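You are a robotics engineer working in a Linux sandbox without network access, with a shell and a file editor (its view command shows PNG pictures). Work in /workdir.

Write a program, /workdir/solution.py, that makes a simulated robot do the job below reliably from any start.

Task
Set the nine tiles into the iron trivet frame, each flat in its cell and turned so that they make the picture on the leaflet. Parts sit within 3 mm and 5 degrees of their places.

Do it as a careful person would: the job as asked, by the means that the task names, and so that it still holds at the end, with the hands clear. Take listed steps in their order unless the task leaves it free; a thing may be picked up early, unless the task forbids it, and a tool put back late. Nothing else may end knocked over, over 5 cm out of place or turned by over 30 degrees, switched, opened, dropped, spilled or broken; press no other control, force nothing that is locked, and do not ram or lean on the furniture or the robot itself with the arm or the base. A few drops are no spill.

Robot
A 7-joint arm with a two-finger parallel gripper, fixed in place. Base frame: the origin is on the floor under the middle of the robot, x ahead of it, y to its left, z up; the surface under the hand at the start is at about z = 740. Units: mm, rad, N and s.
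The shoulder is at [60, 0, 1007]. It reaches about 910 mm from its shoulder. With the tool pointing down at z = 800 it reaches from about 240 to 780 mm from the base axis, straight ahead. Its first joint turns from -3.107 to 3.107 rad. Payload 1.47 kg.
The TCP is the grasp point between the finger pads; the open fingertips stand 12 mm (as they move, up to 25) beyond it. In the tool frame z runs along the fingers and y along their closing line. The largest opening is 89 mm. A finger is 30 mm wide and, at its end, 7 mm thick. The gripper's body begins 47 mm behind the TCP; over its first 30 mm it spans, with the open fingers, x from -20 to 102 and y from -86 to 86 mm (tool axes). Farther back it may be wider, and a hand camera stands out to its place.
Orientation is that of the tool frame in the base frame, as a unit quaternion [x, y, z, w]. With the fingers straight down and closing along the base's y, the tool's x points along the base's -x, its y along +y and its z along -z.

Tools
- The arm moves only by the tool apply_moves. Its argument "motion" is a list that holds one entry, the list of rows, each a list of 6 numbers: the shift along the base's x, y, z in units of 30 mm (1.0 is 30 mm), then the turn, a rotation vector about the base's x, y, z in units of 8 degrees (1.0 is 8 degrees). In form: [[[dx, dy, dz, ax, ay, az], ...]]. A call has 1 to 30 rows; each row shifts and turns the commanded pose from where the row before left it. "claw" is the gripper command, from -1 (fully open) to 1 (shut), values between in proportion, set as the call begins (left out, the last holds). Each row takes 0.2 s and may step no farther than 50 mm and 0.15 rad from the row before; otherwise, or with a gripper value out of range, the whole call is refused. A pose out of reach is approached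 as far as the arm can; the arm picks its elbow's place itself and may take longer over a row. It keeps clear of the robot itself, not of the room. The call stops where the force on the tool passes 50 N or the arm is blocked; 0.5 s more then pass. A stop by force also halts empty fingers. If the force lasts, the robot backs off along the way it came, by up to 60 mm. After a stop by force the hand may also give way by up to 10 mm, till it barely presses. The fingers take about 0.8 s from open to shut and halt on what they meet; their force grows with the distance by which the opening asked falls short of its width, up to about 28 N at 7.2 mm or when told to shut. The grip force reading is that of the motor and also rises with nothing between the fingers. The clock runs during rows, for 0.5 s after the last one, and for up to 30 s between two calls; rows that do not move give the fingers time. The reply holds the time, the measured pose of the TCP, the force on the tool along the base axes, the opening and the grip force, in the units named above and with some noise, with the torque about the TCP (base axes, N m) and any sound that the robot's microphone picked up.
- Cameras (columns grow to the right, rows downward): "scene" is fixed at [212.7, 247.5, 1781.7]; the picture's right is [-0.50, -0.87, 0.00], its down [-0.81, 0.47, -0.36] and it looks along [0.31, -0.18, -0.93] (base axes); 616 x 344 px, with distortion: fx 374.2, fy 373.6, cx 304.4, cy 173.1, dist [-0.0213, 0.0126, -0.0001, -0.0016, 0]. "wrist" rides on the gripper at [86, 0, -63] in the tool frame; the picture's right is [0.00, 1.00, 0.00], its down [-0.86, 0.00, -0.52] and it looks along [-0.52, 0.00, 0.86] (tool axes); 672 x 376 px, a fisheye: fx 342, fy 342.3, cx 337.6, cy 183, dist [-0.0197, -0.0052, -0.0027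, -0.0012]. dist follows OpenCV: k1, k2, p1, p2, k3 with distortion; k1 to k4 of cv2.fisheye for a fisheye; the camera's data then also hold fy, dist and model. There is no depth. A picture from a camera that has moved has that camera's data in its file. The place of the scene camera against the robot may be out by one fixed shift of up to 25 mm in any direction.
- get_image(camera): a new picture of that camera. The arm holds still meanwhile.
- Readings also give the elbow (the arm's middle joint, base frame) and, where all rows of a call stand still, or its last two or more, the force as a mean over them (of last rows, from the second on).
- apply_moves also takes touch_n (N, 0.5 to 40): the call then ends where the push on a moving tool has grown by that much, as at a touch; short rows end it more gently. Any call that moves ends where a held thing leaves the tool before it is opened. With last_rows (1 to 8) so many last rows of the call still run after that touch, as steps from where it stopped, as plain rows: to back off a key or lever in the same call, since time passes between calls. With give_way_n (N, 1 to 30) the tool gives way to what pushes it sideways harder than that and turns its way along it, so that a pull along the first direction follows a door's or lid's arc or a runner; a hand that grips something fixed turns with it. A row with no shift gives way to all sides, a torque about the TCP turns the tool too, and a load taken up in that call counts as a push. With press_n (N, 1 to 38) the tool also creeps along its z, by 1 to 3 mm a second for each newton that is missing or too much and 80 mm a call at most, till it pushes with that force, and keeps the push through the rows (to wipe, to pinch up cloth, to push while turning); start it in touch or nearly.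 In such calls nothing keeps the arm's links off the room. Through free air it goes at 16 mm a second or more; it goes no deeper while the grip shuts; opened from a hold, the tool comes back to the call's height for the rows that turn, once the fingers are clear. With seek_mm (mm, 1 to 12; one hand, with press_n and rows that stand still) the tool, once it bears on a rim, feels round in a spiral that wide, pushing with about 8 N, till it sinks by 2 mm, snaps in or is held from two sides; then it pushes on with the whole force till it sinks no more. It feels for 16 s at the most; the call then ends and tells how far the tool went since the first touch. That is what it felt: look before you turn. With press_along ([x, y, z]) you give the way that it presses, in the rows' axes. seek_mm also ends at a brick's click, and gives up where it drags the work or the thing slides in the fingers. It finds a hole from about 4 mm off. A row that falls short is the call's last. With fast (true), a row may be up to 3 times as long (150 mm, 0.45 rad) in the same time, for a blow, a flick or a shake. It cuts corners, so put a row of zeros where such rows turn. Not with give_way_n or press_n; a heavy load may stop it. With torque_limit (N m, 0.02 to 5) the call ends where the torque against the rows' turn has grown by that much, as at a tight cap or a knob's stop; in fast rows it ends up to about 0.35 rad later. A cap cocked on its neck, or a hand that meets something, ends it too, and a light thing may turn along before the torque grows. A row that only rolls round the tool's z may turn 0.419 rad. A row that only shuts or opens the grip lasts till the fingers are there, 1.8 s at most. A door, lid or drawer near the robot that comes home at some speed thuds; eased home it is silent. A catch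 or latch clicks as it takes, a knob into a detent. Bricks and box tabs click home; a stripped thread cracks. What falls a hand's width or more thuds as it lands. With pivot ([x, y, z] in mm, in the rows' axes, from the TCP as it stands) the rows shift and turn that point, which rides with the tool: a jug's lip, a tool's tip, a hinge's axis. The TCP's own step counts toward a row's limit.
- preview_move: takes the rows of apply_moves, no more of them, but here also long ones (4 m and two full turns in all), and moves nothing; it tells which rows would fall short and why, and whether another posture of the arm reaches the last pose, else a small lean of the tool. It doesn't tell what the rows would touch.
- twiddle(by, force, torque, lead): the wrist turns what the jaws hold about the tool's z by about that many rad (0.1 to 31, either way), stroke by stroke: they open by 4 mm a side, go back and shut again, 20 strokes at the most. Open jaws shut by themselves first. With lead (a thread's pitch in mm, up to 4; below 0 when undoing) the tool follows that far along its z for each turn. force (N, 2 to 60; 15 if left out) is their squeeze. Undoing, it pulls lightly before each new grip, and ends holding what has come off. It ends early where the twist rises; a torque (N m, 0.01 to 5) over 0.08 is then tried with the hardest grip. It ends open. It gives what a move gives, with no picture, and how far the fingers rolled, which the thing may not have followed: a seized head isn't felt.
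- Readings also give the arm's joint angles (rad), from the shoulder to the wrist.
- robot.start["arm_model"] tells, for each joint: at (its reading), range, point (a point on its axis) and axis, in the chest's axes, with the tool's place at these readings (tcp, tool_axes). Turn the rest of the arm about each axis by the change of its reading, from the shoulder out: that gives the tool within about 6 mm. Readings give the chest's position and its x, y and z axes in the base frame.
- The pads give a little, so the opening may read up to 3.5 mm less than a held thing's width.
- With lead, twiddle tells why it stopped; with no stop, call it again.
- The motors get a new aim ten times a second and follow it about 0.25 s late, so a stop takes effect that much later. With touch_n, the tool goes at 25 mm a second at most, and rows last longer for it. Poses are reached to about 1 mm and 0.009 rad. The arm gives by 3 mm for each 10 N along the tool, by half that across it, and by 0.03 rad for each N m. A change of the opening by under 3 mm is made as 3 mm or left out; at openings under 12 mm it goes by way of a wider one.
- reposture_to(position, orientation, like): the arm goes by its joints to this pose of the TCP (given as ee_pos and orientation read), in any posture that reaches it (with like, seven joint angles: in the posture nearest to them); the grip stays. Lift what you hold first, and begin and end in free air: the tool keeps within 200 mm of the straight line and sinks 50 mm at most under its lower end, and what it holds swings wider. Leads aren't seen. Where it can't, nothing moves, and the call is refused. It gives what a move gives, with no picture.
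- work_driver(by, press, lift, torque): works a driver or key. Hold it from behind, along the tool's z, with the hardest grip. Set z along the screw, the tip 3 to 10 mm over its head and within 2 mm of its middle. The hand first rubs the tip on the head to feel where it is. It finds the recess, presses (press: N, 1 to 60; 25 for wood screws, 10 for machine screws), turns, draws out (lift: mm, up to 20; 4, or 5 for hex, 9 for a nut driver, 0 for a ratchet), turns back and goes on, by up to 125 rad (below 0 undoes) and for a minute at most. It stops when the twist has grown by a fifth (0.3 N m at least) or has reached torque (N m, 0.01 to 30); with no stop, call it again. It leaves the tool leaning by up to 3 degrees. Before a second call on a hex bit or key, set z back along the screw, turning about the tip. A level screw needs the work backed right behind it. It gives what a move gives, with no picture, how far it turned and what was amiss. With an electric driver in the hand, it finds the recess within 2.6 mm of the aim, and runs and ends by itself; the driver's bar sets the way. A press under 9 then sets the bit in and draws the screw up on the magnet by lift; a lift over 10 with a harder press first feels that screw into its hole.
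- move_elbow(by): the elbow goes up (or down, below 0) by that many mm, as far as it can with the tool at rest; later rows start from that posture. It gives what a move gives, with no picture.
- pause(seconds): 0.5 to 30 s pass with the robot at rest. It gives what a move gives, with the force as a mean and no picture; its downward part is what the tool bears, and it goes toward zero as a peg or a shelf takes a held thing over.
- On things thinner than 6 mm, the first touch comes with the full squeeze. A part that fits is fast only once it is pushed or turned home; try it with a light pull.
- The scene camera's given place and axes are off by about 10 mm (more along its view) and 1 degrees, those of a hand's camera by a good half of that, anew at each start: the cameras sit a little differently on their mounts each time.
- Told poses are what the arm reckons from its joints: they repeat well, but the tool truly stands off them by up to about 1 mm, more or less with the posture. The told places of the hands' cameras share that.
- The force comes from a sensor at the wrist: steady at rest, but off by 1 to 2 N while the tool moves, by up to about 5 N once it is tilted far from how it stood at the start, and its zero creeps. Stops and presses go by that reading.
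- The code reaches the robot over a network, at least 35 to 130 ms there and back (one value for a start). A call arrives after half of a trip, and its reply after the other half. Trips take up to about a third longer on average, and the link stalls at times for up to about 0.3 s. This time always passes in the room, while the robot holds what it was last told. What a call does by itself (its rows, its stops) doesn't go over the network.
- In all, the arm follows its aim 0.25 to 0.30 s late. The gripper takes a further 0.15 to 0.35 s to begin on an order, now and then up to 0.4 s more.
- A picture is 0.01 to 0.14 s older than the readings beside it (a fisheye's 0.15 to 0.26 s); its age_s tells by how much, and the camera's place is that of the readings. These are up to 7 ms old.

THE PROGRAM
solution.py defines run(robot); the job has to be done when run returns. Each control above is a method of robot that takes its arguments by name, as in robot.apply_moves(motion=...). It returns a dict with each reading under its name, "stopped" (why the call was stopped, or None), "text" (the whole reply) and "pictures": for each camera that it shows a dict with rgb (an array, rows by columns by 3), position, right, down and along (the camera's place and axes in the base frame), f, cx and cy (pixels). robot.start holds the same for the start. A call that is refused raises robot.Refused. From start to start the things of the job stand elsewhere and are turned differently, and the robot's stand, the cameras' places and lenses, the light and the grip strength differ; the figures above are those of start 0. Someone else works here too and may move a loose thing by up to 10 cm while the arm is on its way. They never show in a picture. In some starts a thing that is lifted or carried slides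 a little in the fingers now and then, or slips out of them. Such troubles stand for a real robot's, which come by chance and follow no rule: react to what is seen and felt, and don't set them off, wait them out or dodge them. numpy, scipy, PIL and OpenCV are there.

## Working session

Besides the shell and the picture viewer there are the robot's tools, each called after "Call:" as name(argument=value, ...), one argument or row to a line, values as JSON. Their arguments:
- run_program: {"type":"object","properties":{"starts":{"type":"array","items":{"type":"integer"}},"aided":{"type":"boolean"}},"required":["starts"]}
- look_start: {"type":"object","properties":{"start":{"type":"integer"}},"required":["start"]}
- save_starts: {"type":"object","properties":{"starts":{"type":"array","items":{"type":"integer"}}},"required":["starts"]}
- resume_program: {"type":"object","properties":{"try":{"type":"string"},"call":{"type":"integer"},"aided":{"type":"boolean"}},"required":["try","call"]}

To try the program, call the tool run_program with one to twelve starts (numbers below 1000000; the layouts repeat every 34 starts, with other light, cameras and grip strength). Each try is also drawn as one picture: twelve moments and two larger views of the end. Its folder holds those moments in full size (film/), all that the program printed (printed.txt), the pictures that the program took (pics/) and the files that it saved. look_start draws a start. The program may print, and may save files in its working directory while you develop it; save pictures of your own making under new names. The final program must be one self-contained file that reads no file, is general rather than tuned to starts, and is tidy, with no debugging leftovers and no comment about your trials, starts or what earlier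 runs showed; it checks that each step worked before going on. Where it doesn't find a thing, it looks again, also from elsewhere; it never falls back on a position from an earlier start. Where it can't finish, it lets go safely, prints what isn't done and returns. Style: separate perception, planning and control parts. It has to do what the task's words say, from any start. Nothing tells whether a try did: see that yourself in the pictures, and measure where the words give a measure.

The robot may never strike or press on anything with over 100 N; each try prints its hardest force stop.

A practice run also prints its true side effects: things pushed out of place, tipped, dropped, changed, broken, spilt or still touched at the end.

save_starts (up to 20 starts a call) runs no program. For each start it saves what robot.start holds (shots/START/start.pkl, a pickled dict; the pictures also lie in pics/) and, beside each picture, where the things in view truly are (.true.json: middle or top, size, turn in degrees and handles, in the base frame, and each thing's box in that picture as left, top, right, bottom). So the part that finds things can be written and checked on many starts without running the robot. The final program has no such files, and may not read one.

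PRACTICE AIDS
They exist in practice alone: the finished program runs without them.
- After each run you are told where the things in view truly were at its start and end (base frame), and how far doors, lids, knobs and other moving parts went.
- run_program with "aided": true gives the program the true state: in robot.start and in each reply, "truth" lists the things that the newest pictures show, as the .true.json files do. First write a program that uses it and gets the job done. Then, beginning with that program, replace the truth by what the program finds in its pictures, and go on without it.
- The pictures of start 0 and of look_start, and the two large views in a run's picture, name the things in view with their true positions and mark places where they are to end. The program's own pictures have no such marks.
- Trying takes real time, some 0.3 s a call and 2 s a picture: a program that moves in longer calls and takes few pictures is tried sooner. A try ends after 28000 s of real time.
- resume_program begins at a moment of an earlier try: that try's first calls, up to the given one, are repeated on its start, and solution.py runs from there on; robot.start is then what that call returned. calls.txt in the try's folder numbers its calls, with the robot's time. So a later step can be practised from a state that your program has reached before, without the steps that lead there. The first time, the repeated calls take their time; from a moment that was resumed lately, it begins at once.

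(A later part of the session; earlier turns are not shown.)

View /workdir/dev/a.png

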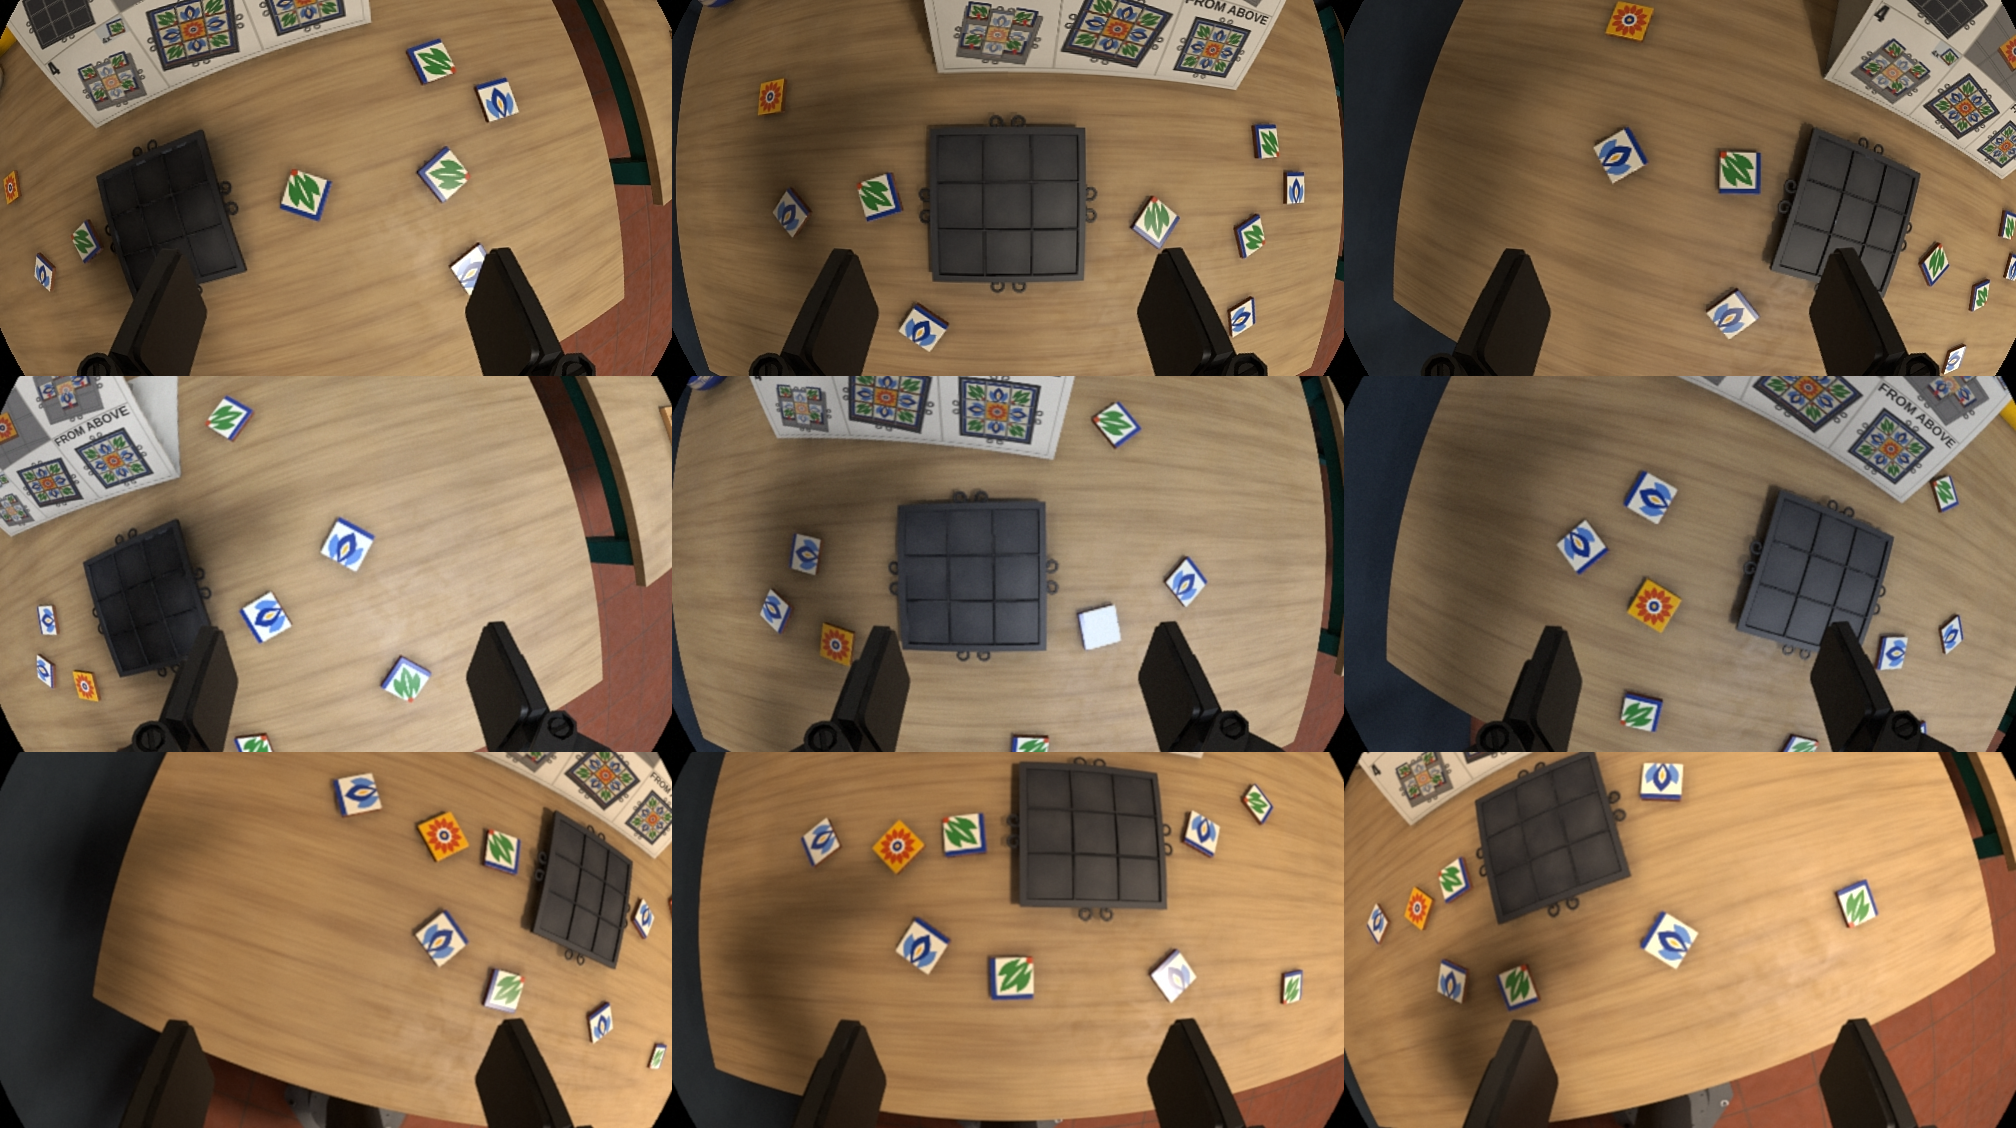

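```bash
cd /workdir; mkdir -p parts; cat > parts/0_head.py <<'E'
"""Set the nine tiles into the trivet frame so that they make the leaflet's picture.

Parts: geometry, perception, planning, control and the job itself.
Lengths are in mm and angles in rad; a pose is a 4 x 4 matrix in the base frame.
"""
import itertools
from dataclasses import dataclass, field

import cv2
import numpy as np
from scipy.optimize import least_squares
from scipy.spatial.transform import Rotation

# =============================================================================
# Geometry
# =============================================================================

QUARTER = np.pi / 2
TABLE_Z = 740.0

# A tile's pose is that of the middle of its face, z up, x toward a blue border.
TILE_HALF = 25.0
TILE_THICKNESS = 11.0

# The frame's pose is that of its middle at the height of the rim.
FRAME_HALF = 87.0
FRAME_HEIGHT = 23.0
SCROLL_REACH = 107.0
SCROLL_HALF_WIDTH = 22.0
CELL_PITCH = 54.0
CELL_DEPTH = 5.0

# The leaflet stands like a tent. Its pose is that of the middle of its front foot, x to its back.
LEAFLET_HALF_WIDTH = 210.0
LEAFLET_DEPTH = 193.0
LEAFLET_HEIGHT = 265.0

FULL_OPENING = 88.8
FINGER_HALF_WIDTH = 15.0
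FINGER_THICKNESS = 7.0
CAMERA_IN_TOOL = np.array([86.0, 0.0, -63.0])


def make_pose(position, rotation=np.eye(3)):
    pose = np.eye(4)
    pose[:3, :3] = rotation
    pose[:3, 3] = position
    return pose


def turn(rotation_vector):
    return cv2.Rodrigues(np.asarray(rotation_vector, float))[0]


def turn_vector(rotation):
    return Rotation.from_matrix(rotation).as_rotvec()


def flat_pose(x, y, z, yaw=0.0):
    return make_pose([x, y, z], turn([0, 0, yaw]))


def small_pose(step):
    """The pose for a shift and a rotation vector, given as six numbers."""
    return make_pose(step[:3], turn(step[3:6]))


def shifted(pose, shift):
    return make_pose(pose[:3, 3] + shift, pose[:3, :3])


def at_height(pose, z):
    return shifted(pose, [0, 0, z - pose[2, 3]])


def invert(pose):
    return make_pose(-pose[:3, :3].T @ pose[:3, 3], pose[:3, :3].T)


def transform(pose, points):
    return np.asarray(points) @ pose[:3, :3].T + pose[:3, 3]


def yaw_of(pose):
    return np.arctan2(pose[1, 0], pose[0, 0])


def tilt_of(pose):
    return np.arccos(min(1.0, abs(pose[2, 2])))


def levelled(pose):
    return flat_pose(*pose[:3, 3], yaw_of(pose))


def wrap(angle, period=2 * np.pi):
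    return (angle + period / 2) % period - period / 2


def spacing(a, b):
    """The level distance between two poses."""
    return np.linalg.norm(a[:2, 3] - b[:2, 3])


def lattice(*axes):
    return np.array(list(itertools.product(*axes)), float)


def fingertip_reach(opening):
    """How far the fingertips stand beyond the TCP: the fingers swing on an arc."""
    return np.interp(opening, [0, 31, 50, 56, 62, 71, 89], [24.8, 25.2, 23.2, 22.3, 21.3, 19.1, 12.7])


E
cat > parts/1_perception.py <<'E'
# =============================================================================
# Perception
# =============================================================================

WHITE, NAVY, SKY = (232, 222, 196), (36, 54, 130), (88, 134, 200)
GREEN, RED, AMBER = (52, 116, 50), (190, 58, 30), (236, 160, 24)
PATTERN_HALF = 24.0
PATTERN_STEP = 0.5


def lens(base, tip, half_width):
    """The outline of a pointed leaf."""
    base, tip = np.array(base, float), np.array(tip, float)
    along = np.linspace(0, 1, 60)[:, None]
    across = (tip - base)[::-1] * [-1, 1] / np.linalg.norm(tip - base)
    spine = base + along * (tip - base)
    bulge = half_width * np.sin(np.pi * along ** LENS[0]) ** LENS[1] * across
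    return np.vstack([spine + bulge, (spine - bulge)[::-1]])


def disc(middle, radius):
    angles = np.linspace(0, 2 * np.pi, 90, endpoint=False)
    return middle + radius * np.column_stack([np.cos(angles), np.sin(angles)])


LENS = [1.25, 1.0]
PAR = dict(
    petal=[18.7, -27.0, 8.8, 5.0, 18.8, 7.0, -27.5, 16.5, 11.5, -22.5, 4.8, 4.9, -16.3, 0.0, 2.2],
    leaf=[18.7, -12.0, -24.8, 16.3, -4.8, 6.5, -23.0, 15.0, 8.5, -17.5, 8.3, 1.5, -22.0, 4.7],
    sunflower=[6.5, 24.0, 3.9, 9.8, 6.7, 2.7])


def glaze(kind):
    """The ground colour of a kind of tile and the shapes that are painted on it, in order."""
    p = PAR[kind]
    border = np.array([[p[0], -30], [30, -30], [30, 30], [p[0], 30]])
    if kind == "petal":
        side = lens((p[1], p[2]), (p[3], p[4]), p[5])
        return WHITE, [(NAVY, border), (SKY, side), (SKY, side * [1, -1]),
                       (NAVY, lens((p[6], 0), (p[7], 0), p[8])),
                       (WHITE, lens((p[9], 0), (p[10], 0), p[11])),
                       (AMBER, lens((p[12], 0), (p[13], 0), p[14]))]
    if kind == "leaf":
        side = lens((p[1], p[2]), (p[3], p[4]), p[5])
        return WHITE, [(NAVY, border), (NAVY, border[:, ::-1]), (GREEN, side), (GREEN, side[:, ::-1]),
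                       (GREEN, lens((p[6], p[6]), (p[7], p[7]), p[8])),
                       (WHITE, lens((p[9], p[9]), (p[10], p[10]), p[11])),
                       (RED, disc((p[12], p[12]), p[13]))]
    rays = [(RED, lens(p[0] * way, p[1] * way, p[2])) for way in disc((0, 0), 1)[::1] if False]
    rays = [(RED, lens(p[0] * np.array([np.cos(a), np.sin(a)]), p[1] * np.array([np.cos(a), np.sin(a)]), p[2])) for a in np.arange(12) * np.pi / 6]
    return AMBER, rays + [(WHITE, disc((0, 0), p[3])), (NAVY, disc((0, 0), p[4])), (AMBER, disc((0, 0), p[5]))]


def paint(kind, step):
    """The face of a tile as an image with pixels of that size: columns along x, rows along y."""
    fine, (ground, shapes) = 20, glaze(kind)
    image = np.full((int(2 * PATTERN_HALF * fine),) * 2 + (3,), ground, np.uint8)
    for colour, outline in shapes:
        corners = np.round(((outline + PATTERN_HALF) * fine - 0.5) * 16).astype(np.int32)
        cv2.fillPoly(image, [corners], colour, shift=4)
    size = round(2 * PATTERN_HALF / step)
    return cv2.resize(image.astype(np.float32), (size, size), interpolation=cv2.INTER_AREA)


def plane_grid(half, step):
    """The points of a square image that lies in the plane z = 0."""
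    ticks = np.arange(step / 2 - half, half, step)
    x, y = np.meshgrid(ticks, ticks)
    return np.stack([x, y, np.zeros_like(x)], -1)


def blur(image, sigma):
    return cv2.GaussianBlur(image, (0, 0), sigma, borderType=cv2.BORDER_REFLECT)


KINDS = ("sunflower", "petal", "leaf")
SEARCH_STEP = 3.0
FACE_GRID = plane_grid(PATTERN_HALF, PATTERN_STEP)
FACE_CORNERS = lattice([-18, 18], [-18, 18], [0])
PATTERNS = {kind: paint(kind, PATTERN_STEP) for kind in KINDS}
THUMBNAILS = {kind: blur(paint(kind, SEARCH_STEP), 0.6) for kind in KINDS}


@dataclass(eq=False)
class Tile:
    kind: str
    pose: np.ndarray
    score: float = 0.0

    def corners(self, margin=0.0):
        side = [-TILE_HALF - margin, TILE_HALF + margin]
        return transform(self.pose, lattice(side, side, [-TILE_THICKNESS - margin, margin]))


class View:
    """A picture of the wrist camera, with the tool's pose and the opening at that moment."""

    def __init__(self, picture, tool, opening, mount):
        self.lens = {key: picture[key] for key in ("f", "fy", "cx", "cy", "dist")}
        self.rgb = np.asarray(picture["rgb"], np.float32)
        axes = np.column_stack([picture["right"], picture["down"], picture["along"]])
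        self.told = make_pose(picture["position"], Rotation.from_matrix(axes).as_matrix())
        self.tool, self.opening = tool, opening
        self.set_mount(mount)

    def set_mount(self, mount):
        """Take the camera to sit that far off its told pose, and mark the pixels that show the table."""
        self.pose = self.told @ mount
        rows, columns = np.indices(self.rgb.shape[:2])
        radius = np.hypot(columns - self.lens["cx"], rows - self.lens["cy"])
        self.usable = (radius < 1.01 * self.lens["f"]).astype(np.uint8)
        self.usable[[0, -1]] = self.usable[:, [0, -1]] = 0
        inner, tip = self.opening / 2, fingertip_reach(self.opening)
        for side in (-1, 1):
            finger = lattice([-16, 16], side * np.array([inner, inner + 9]), [tip + 1, tip - 50])
            knuckle = lattice([-16, 18], side * np.array([inner, inner + 20]), [tip - 42, tip - 60])
            self.cover(self.usable, transform(self.tool, finger))
            self.cover(self.usable, transform(self.tool, knuckle))

    def cover(self, mask, corners):
        """Clear the part of the mask where a convex body shows."""
        pixels = self.project(corners)
        if np.abs(pixels).max() < 1000:
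            cv2.fillConvexPoly(mask, cv2.convexHull(np.round(pixels).astype(np.int32)), 0)

    def project(self, points, camera=None):
        x, y, z = np.moveaxis(transform(invert(self.pose if camera is None else camera), points), -1, 0)
        radius = np.hypot(x, y) + 1e-9
        angle = np.minimum(np.arctan2(radius, z), 1.5)
        scale = angle * np.polyval([*self.lens["dist"][::-1], 1], angle ** 2) / radius
        return np.stack([self.lens["f"] * scale * x + self.lens["cx"],
                         self.lens["fy"] * scale * y + self.lens["cy"]], -1)

    def sample(self, points, mask=None):
        """The colours at a two-dimensional array of points, and which of them are in sight."""
        pixels = self.project(points).astype(np.float32)
        colours = cv2.remap(self.rgb, pixels, None, cv2.INTER_LINEAR, borderMode=cv2.BORDER_REPLICATE)
        seen = cv2.remap(self.usable if mask is None else mask, pixels, None, cv2.INTER_NEAREST)
        return colours, seen > 0

    def pixel_size(self, point):
        """How many mm of a level surface one pixel spans at that point."""
        ray = self.pose[:3, 3] - point
        return np.linalg.norm(ray) ** 1.5 / abs(ray[2]) ** 0.5 / self.lens["f"]


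# ---- Tiles ------------------------------------------------------------------

def band_pass(image, sigma):
    """The detail of a face image, without its grain and its light and shade."""
    return blur(image, sigma / PATTERN_STEP) - blur(image, (3 + 2 * sigma) / PATTERN_STEP)


def fit_tile(view, kind, pose, free, sigmas=(2.0, 1.0, 0.4)):
    """Move a tile's pose till its pattern lies on the picture.

    With `free` all six freedoms are fitted, else only those within the face's plane.
    """
    x, y = FACE_GRID[..., 0], FACE_GRID[..., 1]
    softness = 0.7 * view.pixel_size(pose[:3, 3]) / PATTERN_STEP
    freedoms = list(range(6)) if free else [0, 1, 5]
    score = 0.0
    for sigma in sigmas:
        pattern = band_pass(blur(PATTERNS[kind], softness), sigma)
        for _ in range(8):
            colours, seen = view.sample(transform(pose, FACE_GRID))
            if seen.mean() < 0.6:
                return Tile(kind, pose, 0.0)
            weight = np.clip(2 * blur(seen.astype(np.float32), 3) - 1, 0, 1)[..., None]
            detail = band_pass(colours, sigma) * weight
            model = pattern * weight
            model = model * np.sqrt((detail ** 2).sum((0, 1)) / (model ** 2).sum((0, 1)))
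            overlap, power, energy = (blur((a * b).sum(-1), 4 / PATTERN_STEP) for a, b in
                                      ((detail, model), (model, model), (detail, detail)))
            score = float(np.mean(overlap / np.sqrt(power * energy + 1e-6)))
            model = model * np.maximum(overlap / (power + 1e-6), 0)[..., None]
            slope_y, slope_x = np.gradient((model + detail) / 2, PATTERN_STEP, axis=(0, 1))
            eye = invert(pose)[:3, :3] @ view.pose[:3, 3] + invert(pose)[:3, 3]
            slope_z = (slope_x * (x - eye[0])[..., None] + slope_y * (y - eye[1])[..., None]) / eye[2]
            x3, y3 = x[..., None], y[..., None]
            slopes = np.stack([slope_x, slope_y, slope_z, slope_z * y3, -slope_z * x3,
                               slope_y * x3 - slope_x * y3], -1)
            error = detail - model
            unrest = blur((error ** 2).sum(-1), 2 / PATTERN_STEP)
            trust = (1 / np.sqrt(unrest + np.median(unrest) + 1e-3))[..., None]
            jacobian = (slopes * trust[..., None]).reshape(-1, 6)[:, freedoms]
            normal = jacobian.T @ jacobian
            step = np.zeros(6)
            step[freedoms] = -np.linalg.solve(normal + np.diag(1e-4 * np.diag(normal) + 1e-6),
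                                              jacobian.T @ (error * trust).ravel())
            size = np.abs(step * [1, 1, 1, 25, 25, 25]).max()
            pose = pose @ small_pose(step * min(1.0, 4.0 / (size + 1e-9)))
            if size < 0.05 * sigma:
                break
    return Tile(kind, pose, score)


def guess_tiles(view, middle, half, kinds=KINDS):
    """Likely tiles in a level square round `middle`, by correlation at all turns; the best first."""
    grid = plane_grid(half, SEARCH_STEP)
    guesses = []
    for yaw in np.arange(0, QUARTER - 0.01, QUARTER / 9):
        plane = flat_pose(*middle, yaw)
        colours, seen = view.sample(transform(plane, grid))
        image = np.log(blur(colours, 0.6) + 15)
        size = len(THUMBNAILS["leaf"])
        in_sight = cv2.matchTemplate(seen.astype(np.float32), np.ones((size, size), np.float32),
                                     cv2.TM_CCORR) > 0.7 * size ** 2
        for kind in kinds:
            for quarters in range(1 if kind == "sunflower" else 4):
                thumbnail = np.log(np.rot90(THUMBNAILS[kind], -quarters) + 15)
                match = cv2.matchTemplate(image, thumbnail, cv2.TM_CCOEFF_NORMED) * in_sight
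                peaks = (match > 0.42) & (match == cv2.dilate(match, np.ones((9, 9))))
                for row, column in zip(*np.nonzero(peaks)):
                    place = grid[row, column, :2] + PATTERN_HALF - SEARCH_STEP / 2
                    guesses.append(Tile(kind, plane @ flat_pose(*place, 0, quarters * QUARTER), match[row, column]))
    return sorted(guesses, key=lambda tile: -tile.score)


def distinct(tiles, apart=25.0):
    """The best tile of each group that stand for the same one."""
    kept = []
    for tile in sorted(tiles, key=lambda tile: -tile.score):
        if all(spacing(tile.pose, other.pose) > apart for other in kept):
            kept.append(tile)
    return kept


E
cat > dev/load.py <<'E'
import pickle,glob,sys,time
src=''.join(open(f).read() for f in sorted(glob.glob('/workdir/parts/[0-9]_*.py')))
exec(compile(src,'parts','exec'))
np.set_printoptions(precision=2,suppress=True,linewidth=170)
def mkview(e,mount=np.eye(4)):
    r=e['read']
    return View(e['pic'],make_pose(r['ee_pos'],Rotation.from_quat(r['orientation']).as_matrix()),r['opening'],mount)
def log(run): return pickle.load(open(f'/workdir/runs/{run}/log.pkl','rb'))
E
cat > dev/t1.py <<'E'
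exec(open('/workdir/dev/load.py').read())
import json
for s in [0,18,23]:
    L=log(f'007_start{s}')
    T=[t for t in json.load(open(f'shots/{s}/pics/000_scene.true.json'))['things'] if 'tile' in t['name']]
    for e in L[:3]:
        v=mkview(e);t0=time.time()
        g=distinct(guess_tiles(v,[580,0,751],600));t1=time.time()
        out=[]
        for t in g[:16]:
            f=fit_tile(v,t.kind,t.pose,False,(2,1))
            tt=min(T,key=lambda x:np.linalg.norm(np.array(x['centre'][:2])-f.pose[:2,3]))
            d=np.linalg.norm(np.array(tt['centre'][:2])-f.pose[:2,3])
            ok=d<25 and tt['name'].startswith(t.kind)
            out.append(f"{t.kind[0]}{t.score:.2f}/{f.score:.2f}"+(f"[{d:.0f},{wrap(np.degrees(yaw_of(f.pose))-tt['yaw'],90 if t.kind[0]=='s' else 360):.0f}]" if ok else 'X'))
        print(s,len(g),f'{t1-t0:.1f}s {time.time()-t1:.1f}s',' '.join(out))
E
python3 dev/t1.py
```

```text
0 73 1.5s 0.6s p0.95/0.97[5,90] l0.92/0.98[14,91] l0.92/0.98[5,90] p0.91/0.92[17,90] l0.90/0.98[6,90] l0.85/0.98[3,90] s0.83/0.82[19,0] p0.53/0.30X p0.53/0.28X p0.52/0.43X p0.52/0.37X p0.50/0.16X p0.49/0.37X l0.48/0.32X p0.48/0.31X p0.48/0.00X
0 102 1.5s 0.6s l0.95/0.98[8,90] l0.94/0.98[5,90] p0.92/0.95[5,91] p0.92/0.97[6,90] l0.91/0.97[7,90] p0.91/0.93[7,90] s0.89/0.91[12,0] p0.88/0.96[11,90] l0.79/0.97[3,90] p0.54/0.35X p0.54/0.39X p0.53/0.33X p0.53/0.36X p0.53/0.30X p0.52/0.29X p0.52/0.29X
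0 92 1.4s 0.6s s0.93/0.95[9,0] l0.92/0.98[5,91] p0.92/0.97[7,90] l0.90/0.97[5,90] l0.90/0.95[6,90] l0.88/0.93[7,91] p0.75/0.89[7,90] p0.73/0.97[2,90] p0.56/0.39X p0.54/0.28X p0.52/0.43X p0.52/0.32X p0.52/0.32X p0.51/0.34X p0.51/0.37X p0.51/0.30X
18 79 1.5s 0.6s p0.93/0.93[8,91] p0.92/0.94[5,91] l0.91/0.95[4,90] l0.86/0.91[8,91] p0.86/0.90[12,91] s0.85/0.80[13,1] p0.81/0.85[14,91] p0.57/0.43X p0.54/0.36X p0.52/0.34X p0.52/0.30X p0.52/0.45X p0.52/0.24X p0.51/0.30X p0.51/0.33X p0.50/0.30X
18 82 1.5s 0.7s p0.94/0.94[7,91] p0.91/0.88[8,90] p0.90/0.91[8,91] l0.90/0.94[4,90] s0.71/0.85[9,1] p0.59/0.33X p0.57/0.30X p0.57/0.31X p0.55/0.33X p0.55/0.41X p0.54/0.31X p0.53/0.19X p0.52/0.21X p0.51/0.26X p0.51/0.35X p0.51/0.40X
18 81 1.5s 0.6s p0.93/0.88[11,90] p0.92/0.95[6,91] p0.91/0.92[7,91] s0.87/0.89[8,0] l0.85/0.91[8,90] l0.85/0.90[11,90] p0.82/0.84[13,90] p0.62/0.43X p0.59/0.28X p0.54/0.31X p0.54/0.39X p0.53/0.31X p0.52/0.33X p0.51/0.26X l0.51/0.27X p0.51/0.41X
23 84 1.5s 0.6s p0.97/0.96[5,90] p0.94/0.93[11,89] p0.93/0.97[4,90] s0.93/0.95[5,0] l0.92/0.97[7,90] p0.90/0.90[14,90] l0.71/0.96[6,90] l0.71/0.83[16,89] p0.57/0.29X p0.56/0.32X p0.55/0.43X p0.54/0.38X p0.52/0.44X p0.52/0.46X p0.52/0.37X p0.51/0.39X
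23 106 1.5s 0.5s p0.96/0.96[12,90] l0.95/0.97[1,91] p0.93/0.95[10,90] s0.91/0.94[7,0] l0.90/0.97[6,90] p0.88/0.96[3,90] l0.87/0.96[16,90] l0.82/0.93[14,90] p0.65/0.74[7,90] p0.57/0.30X p0.56/0.22X p0.54/0.34X p0.54/0.26X p0.54/0.29X p0.53/0.37X p0.53/0.29X
23 78 1.5s 0.6s p0.97/0.96[4,89] l0.94/0.97[8,90] l0.92/0.97[3,90] p0.92/0.96[10,90] s0.89/0.89[9,0] p0.89/0.91[13,90] l0.87/0.96[12,90] p0.84/0.95[6,89] p0.55/0.32X p0.54/0.39X p0.53/0.39X p0.52/0.00X p0.51/0.35X p0.49/0.35X p0.49/0.35X p0.49/0.24X
```

```bash
cd /workdir; cat > dev/t2.py <<'E'
exec(open('/workdir/dev/load.py').read())
runs=[0,5,12,18,23,26,7,30]
def fits():
    D={}
    for s in runs:
        for e in log(f'007_start{s}'):
            if 'tile' not in e: continue
            t=e['tile'];k=t['name'].split()[0];v=mkview(e)
            p=flat_pose(*t['centre'][:2],751,np.radians(t['yaw']+90))
            g=[x for x in guess_tiles(v,p[:3,3],50,[k]) if abs(wrap(yaw_of(x.pose)-yaw_of(p),QUARTER if k[0]=='s' else 7))<.3]
            if not g: print('none',s,k);continue
            q=g[0].pose@flat_pose(0,0,0,round(wrap(yaw_of(p)-yaw_of(g[0].pose))/QUARTER)*QUARTER)
            f=fit_tile(v,k,q,True)
            D.setdefault(s,[]).append((v,f,t))
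    return D
D=fits()
G=plane_grid(28,.25)
avg={}
for k in KINDS:
    ims=[]
    for s in D:
        for v,f,t in D[s]:
            if f.kind==k and f.score>.85 and v.pixel_size(f.pose[:3,3])<.55:
                c=v.sample(transform(f.pose,G))[0];ims.append(c/c[20:-20,20:-20].mean((0,1))*PATTERNS[k].mean((0,1)))
    avg[k]=np.mean(ims,0);print(k,len(ims),np.round(sorted(f.score for s in D for v,f,t in D[s] if f.kind==k),2)[[0,1,2,5,-1]])
pickle.dump(avg,open('dev/avg.pkl','wb'))
def resid(k):
    a=avg[k][16:-16,16:-16];m=blur(paint(k,.25),1.3)
    A=np.c_[m.reshape(-1,3),np.ones(m.size//3)];B=(a).reshape(-1,3)
    r=(B-A@np.linalg.lstsq(A,B,rcond=None)[0]).reshape(a.shape).astype(np.float32)
    return (r-blur(r,12)).ravel()
x0=np.r_[LENS,PAR['petal'],PAR['leaf'],PAR['sunflower']]
def setp(x):
    LENS[:]=x[:2];PAR['petal'][:]=x[2:17];PAR['leaf'][:]=x[17:31];PAR['sunflower'][:]=x[31:]
def F(x):
    setp(x);return np.concatenate([resid(k) for k in KINDS])
x=x0.copy();h=np.r_[.03,.03,[.15]*(len(x)-2)]
for it in range(8):
    r=F(x);J=np.array([(F(x+np.eye(len(x))[i]*h[i])-F(x-np.eye(len(x))[i]*h[i]))/2/h[i] for i in range(len(x))]).T
    x=x-np.linalg.solve(J.T@J+np.eye(len(x))*1e3,J.T@r);print(r.std())
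setp(x);print(np.round(LENS,3),{k:np.round(v,2).tolist() for k,v in PAR.items()})
cv2.imwrite('dev/a.png',cv2.resize(np.vstack([np.hstack([avg[k] for k in KINDS]),np.hstack([np.pad(128+2*resid(k).reshape(192,192,3),((16,16),(16,16),(0,0))) for k in KINDS])]).clip(0,255)[...,::-1].astype(np.uint8),None,fx=2,fy=2))
E
python3 dev/t2.py
```

```text
none 5 leaf
none 26 leaf
sunflower 17 [0.95 0.95 0.95 0.96 0.98]
petal 35 [0.8  0.8  0.88 0.96 0.99]
leaf 30 [0.8  0.86 0.88 0.94 0.96]
8.94479
5.1290317
4.4153657
4.3694696
4.356286
4.3534403
4.348072
4.3506145
[1.24 1.  ] {'petal': [18.77, -27.45, 8.51, 5.18, 18.97, 6.72, -28.08, 16.21, 11.73, -21.74, 4.85, 4.82, -14.85, -0.22, 2.23], 'leaf': [18.79, -12.17, -25.18, 16.52, -4.97, 5.74, -25.32, 15.03, 8.42, -17.68, 8.2, 1.45, -22.36, 4.6], 'sunflower': [6.7, 24.08, 3.97, 9.72, 6.63, 2.66]}
```

View /workdir/dev/a.png

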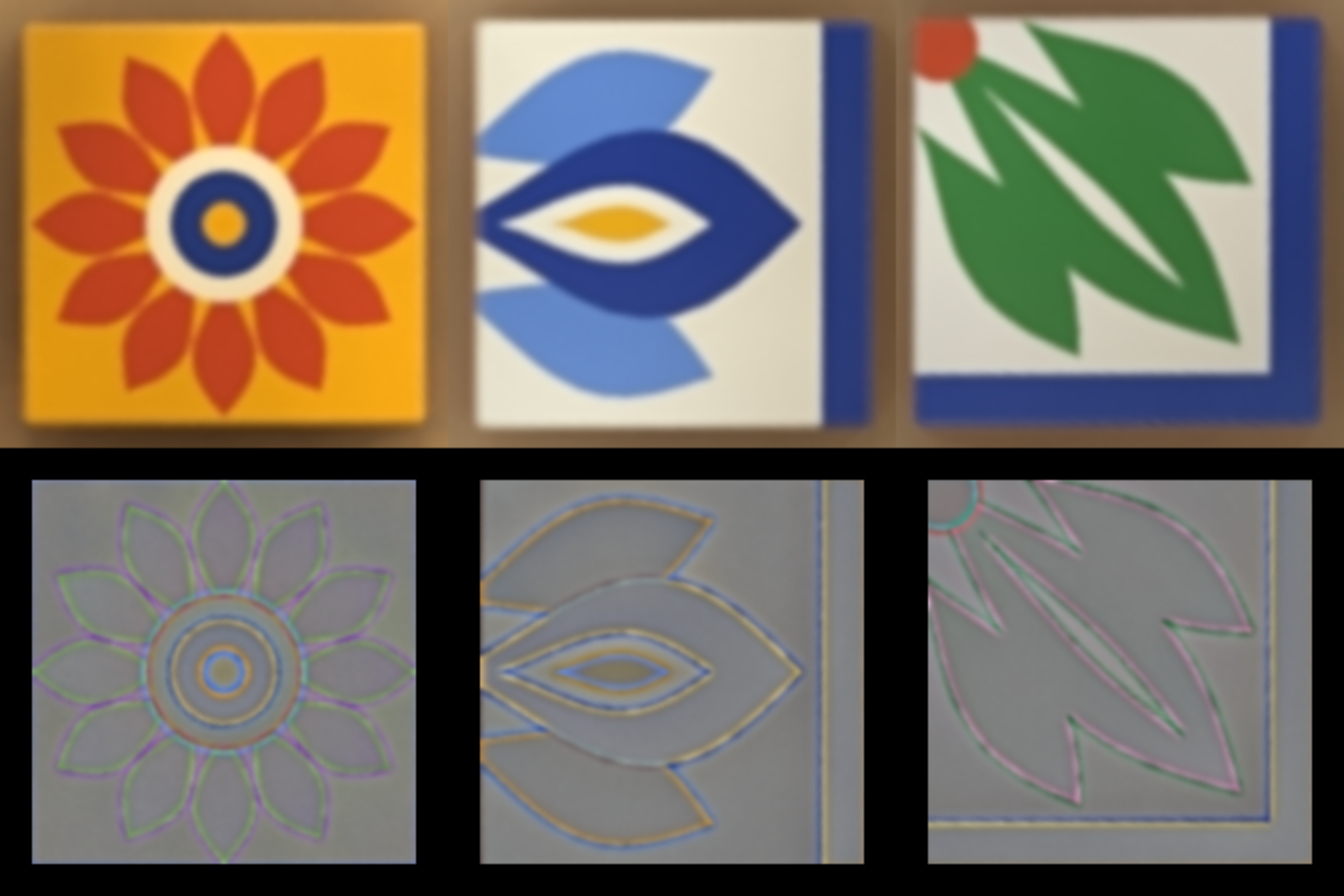

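```bash
cd /workdir; python3 - <<'E'
import re
s=open('parts/1_perception.py').read()
i=s.index('LENS = ');j=s.index('def glaze')
s=s[:i]+"""LENS = [1.24, 1.0]
PAR = {'petal': [18.77, -27.45, 8.51, 5.18, 18.97, 6.72, -28.08, 16.21, 11.73, -21.74, 4.85, 4.82, -14.85, -0.22, 2.23], 'leaf': [18.79, -12.17, -25.18, 16.52, -4.97, 5.74, -25.32, 15.03, 8.42, -17.68, 8.2, 1.45, -22.36, 4.6], 'sunflower': [6.7, 24.08, 3.97, 9.72, 6.63, 2.66]}


"""+s[j:]
open('parts/1_perception.py','w').write(s)
E
cat > dev/t3.py <<'E'
exec(open('/workdir/dev/t2.py').read().split('G=plane_grid')[0])
def ba(obs,extra):
    keys=sorted({tuple(t['centre']) for v,f,t in obs})
    T0={tuple(t['centre']):np.r_[t['centre'][:2],np.radians(t['yaw']+90)] for v,f,t in obs}
    kinds={tuple(t['centre']):f.kind for v,f,t in obs}
    px=[v.project(transform(f.pose,FACE_CORNERS)) for v,f,t in obs]
    def F(x):
        M=small_pose(x[:6]);r=[]
        for (v,f,t),p in zip(obs,px):
            i=keys.index(tuple(t['centre']));a=x[8+5*i:13+5*i]
            q=v.project(transform(flat_pose(a[0],a[1],751+a[4],a[2]),FACE_CORNERS*(1+a[3])),v.told@M)
            c=np.array([v.lens['cx'],v.lens['cy']])
            r.append(((q-c)*(1+x[6])+c-p).ravel())
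        pri=[x[6]*(1 if 'f' in extra else 1e5),x[7]]+[x[8+5*i+3]*(1 if 's' in extra else 1e5) for i in range(len(keys))]+[x[8+5*i+4]*(.3 if 'z' in extra else 1e3) for i in range(len(keys))]
        return np.r_[np.concatenate(r),pri]
    x0=np.r_[np.zeros(8),np.concatenate([np.r_[T0[k],0,0] for k in keys])]
    R=least_squares(F,x0,x_scale='jac');x=R.x
    out=[]
    for i,k in enumerate(keys):
        a=x[8+5*i:13+5*i];d=turn([0,0,-a[2]])[:2,:2]@(a[:2]-T0[k][:2])
        out.append(f"{kinds[k][0]} d{d} s{a[3]*100:.1f} z{a[4]:.1f}")
    print(extra,'rms%.2f'%R.fun.std(),x[:3],np.degrees(x[3:6]),'f%.2f'%(x[6]*100),*out)
for ex in ['s','sfz']:
  for s in D:
    ba([o for o in D[s] if o[1].score>.9],ex)
avg=pickle.load(open('dev/avg.pkl','rb'))
for k in KINDS:
    a=avg[k]
    def edge(p,lo,hi):
        g=np.linalg.norm(np.diff(p,axis=0),axis=1)[lo:hi];i=g.argmax();w=g[max(i-3,0):i+4]**2;return ((np.arange(max(i-3,0),i+4)[:len(w)]*w).sum()/w.sum()+lo+1)*.25-28
    px=a[30:50].mean(0)+a[170:190].mean(0);py=a[:,150:180].mean(1)
    print(k,np.round([edge(px,2,20),edge(px,204,222),edge(py,2,20),edge(py,204,222)],2))
E
python3 dev/t3.py
```

```text
none 5 leaf
none 26 leaf
s rms0.51 [-1.47  3.38  8.24] [ 0.11  1.01 -0.23] f-0.00 p d[-1.33  0.32] s-0.9 z0.0 l d[-0.52 -1.04] s-2.5 z-0.0
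s rms0.33 [ 0.23  3.44 -3.08] [-0.67 -0.35  0.59] f-0.00 p d[1.38 0.89] s-1.1 z0.0 s d[-1.63 -0.26] s-1.0 z0.0 l d[1.71 0.63] s-2.6 z-0.0
s rms0.68 [3.67 4.06 4.3 ] [ 0.75  0.73 -0.25] f0.00 l d[-0.99 -0.81] s-2.3 z0.0 p d[-0.24  1.04] s-1.0 z-0.0 s d[-1.27  0.92] s-0.9 z-0.0
s rms0.38 [-6.11 -0.62 -7.42] [-0.7   0.32  0.41] f-0.00 l d[-0.57  0.92] s-2.6 z0.0 s d[0.04 1.36] s-0.9 z0.0 p d[ 0.92 -0.77] s-1.2 z-0.0
s rms0.49 [-4.84 -2.58 11.63] [-0.35  0.92 -0.52] f-0.00 p d[ 0.26 -1.51] s-1.2 z-0.0 l d[-0.21 -0.78] s-2.8 z0.0
s rms0.56 [ 1.83 -2.12 15.51] [ 0.52  0.24 -0.38] f0.00 l d[1.61 1.94] s-2.8 z0.0 p d[-2.27 -1.43] s-1.3 z-0.0
s rms0.55 [  0.09   4.34 -11.56] [-0.12 -0.27  0.63] f0.00 p d[-0.96 -1.72] s-1.3 z-0.0 l d[ 0.13 -0.97] s-2.7 z0.0
s rms0.64 [-5.43  3.37  1.97] [-0.48  0.27  0.84] f0.00 l d[0.59 1.15] s-3.0 z-0.0 p d[-0.19 -0.61] s-1.6 z0.0 s d[0.31 0.02] s-1.4 z0.0
sfz rms0.50 [-1.47  3.44  9.62] [ 0.12  1.02 -0.23] f-0.87 p d[-1.33  0.32] s-1.0 z0.1 l d[-0.51 -1.04] s-2.6 z-0.1
sfz rms0.32 [ 0.24  3.49 -2.28] [-0.67 -0.35  0.59] f-0.48 p d[1.38 0.89] s-1.1 z0.1 s d[-1.64 -0.26] s-1.1 z0.1 l d[1.7  0.65] s-2.7 z-0.1
sfz rms0.63 [3.71 4.11 3.86] [ 0.74  0.72 -0.25] f0.22 l d[-1.03 -0.82] s-2.4 z0.5 p d[-0.25  1.01] s-0.9 z-0.2 s d[-1.27  0.9 ] s-0.8 z-0.0
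sfz rms0.37 [-6.07 -0.47 -6.42] [-0.68  0.31  0.4 ] f-0.63 l d[-0.56  0.92] s-2.7 z0.2 s d[0.04 1.37] s-1.0 z0.2 p d[ 0.92 -0.75] s-1.2 z0.0
sfz rms0.47 [-4.8  -2.44 12.1 ] [-0.33  0.91 -0.51] f-0.37 p d[ 0.27 -1.48] s-1.2 z0.0 l d[-0.21 -0.8 ] s-2.9 z0.3
sfz rms0.56 [ 1.83 -2.15 15.23] [ 0.51  0.24 -0.38] f0.19 l d[1.61 1.94] s-2.8 z0.0 p d[-2.27 -1.42] s-1.2 z-0.0
sfz rms0.55 [  0.12   4.16 -15.22] [-0.15 -0.28  0.64] f2.06 p d[-0.96 -1.72] s-1.1 z-0.1 l d[ 0.13 -0.97] s-2.6 z-0.1
sfz rms0.63 [-5.51  3.4  -0.23] [-0.5   0.3   0.85] f1.21 l d[0.58 1.17] s-2.8 z0.1 p d[-0.19 -0.62] s-1.5 z0.3 s d[0.31 0.02] s-1.3 z0.3
sunflower [-24.98  25.09 -25.12  24.92]
petal [-24.48  24.95 -25.4   25.37]
leaf [-25.78  25.18 -25.78  25.17]
```

```bash
cd /workdir; python3 - <<'E'
s=open('parts/1_perception.py').read()
s=s.replace("""def paint(kind, step):""","""SC={'leaf':.979,'petal':.99,'sunflower':.995}
OFF={'leaf':(.3,.3),'petal':(0,0),'sunflower':(0,0)}
def paint(kind, step):""").replace("((outline + PATTERN_HALF)","(((outline+OFF[kind])*SC[kind] + PATTERN_HALF)")
s=s.replace("PATTERN_HALF = 24.0","PATTERN_HALF = 22.5")
s=s.replace('''    """The detail of a face image, without its grain and its light and shade."""
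''','''    """The detail of a face image, without its grain and its light and shade; colour counts less."""
    image = image @ np.float32([[0.30, 0.25, -0.08], [0.59, -0.21, -0.17], [0.11, -0.04, 0.25]])
''')
open('parts/1_perception.py','w').write(s)
s=open('dev/t3.py').read()
s=s.replace("turn([0,0,-a[2]])[:2,:2]@(a[:2]-T0[k][:2])","(a[:2]-T0[k][:2])").replace("['s','sfz']","['s']").split("avg=pickle")[0]
s+="""
for s in [0,26,30]:
    print(s,[(f.kind[0],round(f.score,2),round(float(np.degrees(tilt_of(f.pose))),1)) for v,f,t in D[s]])
ims=[e['pic']['rgb'][...,::-1] for s in [5,26] for e in log(f'007_start{s}') if 'tile' in e and e['tile']['name'][0]=='l']
cv2.imwrite('dev/a.png',cv2.resize(np.vstack([np.hstack(ims[:5]),np.hstack(ims[5:])]),None,fx=.55,fy=.55,interpolation=cv2.INTER_AREA))
"""
open('dev/t3.py','w').write(s)
E
python3 dev/t3.py
```

```text
none 5 leaf
none 26 leaf
none 30 leaf
s rms0.53 [-1.37  3.36  8.25] [ 0.11  0.97 -0.22] f-0.00 p d[-0.12  1.36] s0.1 z0.0 l d[1.42 0.61] s-0.5 z-0.0
s rms0.35 [ 0.25  3.46 -3.07] [-0.67 -0.36  0.59] f-0.00 p d[1.16 1.16] s-0.1 z0.0 s d[0.97 1.34] s-0.4 z0.0 l d[1.18 0.87] s-0.6 z-0.0
s rms0.70 [3.67 4.09 4.31] [ 0.76  0.73 -0.25] f0.00 l d[1.02 1.33] s-0.2 z0.0 p d[0.57 0.9 ] s-0.0 z-0.0 s d[0.28 1.54] s-0.4 z-0.0
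s rms0.39 [-6.09 -0.59 -7.41] [-0.69  0.32  0.41] f-0.00 l d[-0.05  1.06] s-0.6 z0.0 s d[0.36 1.32] s-0.5 z0.0 p d[0.56 1.06] s-0.2 z-0.0
s rms0.50 [-4.85 -2.59 11.63] [-0.35  0.92 -0.52] f-0.00 p d[ 1.2  -0.96] s-0.2 z-0.0 l d[ 1.09 -0.44] s-0.7 z0.0
s rms0.63 [ 2.3  -2.15 15.98] [ 0.45  0.04 -0.21] f0.00 l d[ 1.72 -1.17] s-1.0 z0.0 p d[ 2.23 -1.28] s-0.6 z-0.0
s rms0.57 [  0.02   4.37 -11.58] [-0.11 -0.25  0.62] f0.00 p d[ 0.44 -1.93] s-0.4 z-0.0 l d[ 0.01 -1.27] s-0.7 z0.0
s rms0.65 [-5.42  3.39  1.98] [-0.48  0.26  0.85] f0.00 l d[0.12 0.92] s-0.9 z-0.0 p d[ 0.64 -0.01] s-0.7 z0.0 s d[ 0.29 -0.1 ] s-0.8 z0.0
0 [('p', 0.99, 3.8), ('p', 0.99, 1.4), ('p', 0.99, 1.9), ('p', 0.99, 1.4), ('p', 0.94, 4.0), ('l', 1.0, 1.0), ('l', 0.99, 0.5), ('l', 1.0, 0.4), ('l', 0.99, 0.4), ('l', 0.97, 0.8)]
26 [('p', 1.0, 4.8), ('p', 0.98, 1.7), ('p', 0.99, 1.5), ('p', 0.98, 1.6), ('p', 0.92, 6.0), ('l', 1.0, 0.3), ('l', 0.99, 0.3), ('l', 1.0, 0.3), ('l', 0.99, 0.4)]
30 [('s', 1.0, 0.8), ('s', 0.98, 0.7), ('s', 0.99, 0.3), ('s', 0.99, 0.7), ('s', 0.99, 1.2), ('p', 1.0, 4.7), ('p', 0.98, 1.4), ('p', 1.0, 1.6), ('p', 0.99, 1.8), ('p', 0.98, 6.1), ('l', 1.0, 0.7), ('l', 0.99, 0.5), ('l', 0.99, 0.6), ('l', 0.99, 1.0)]
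```

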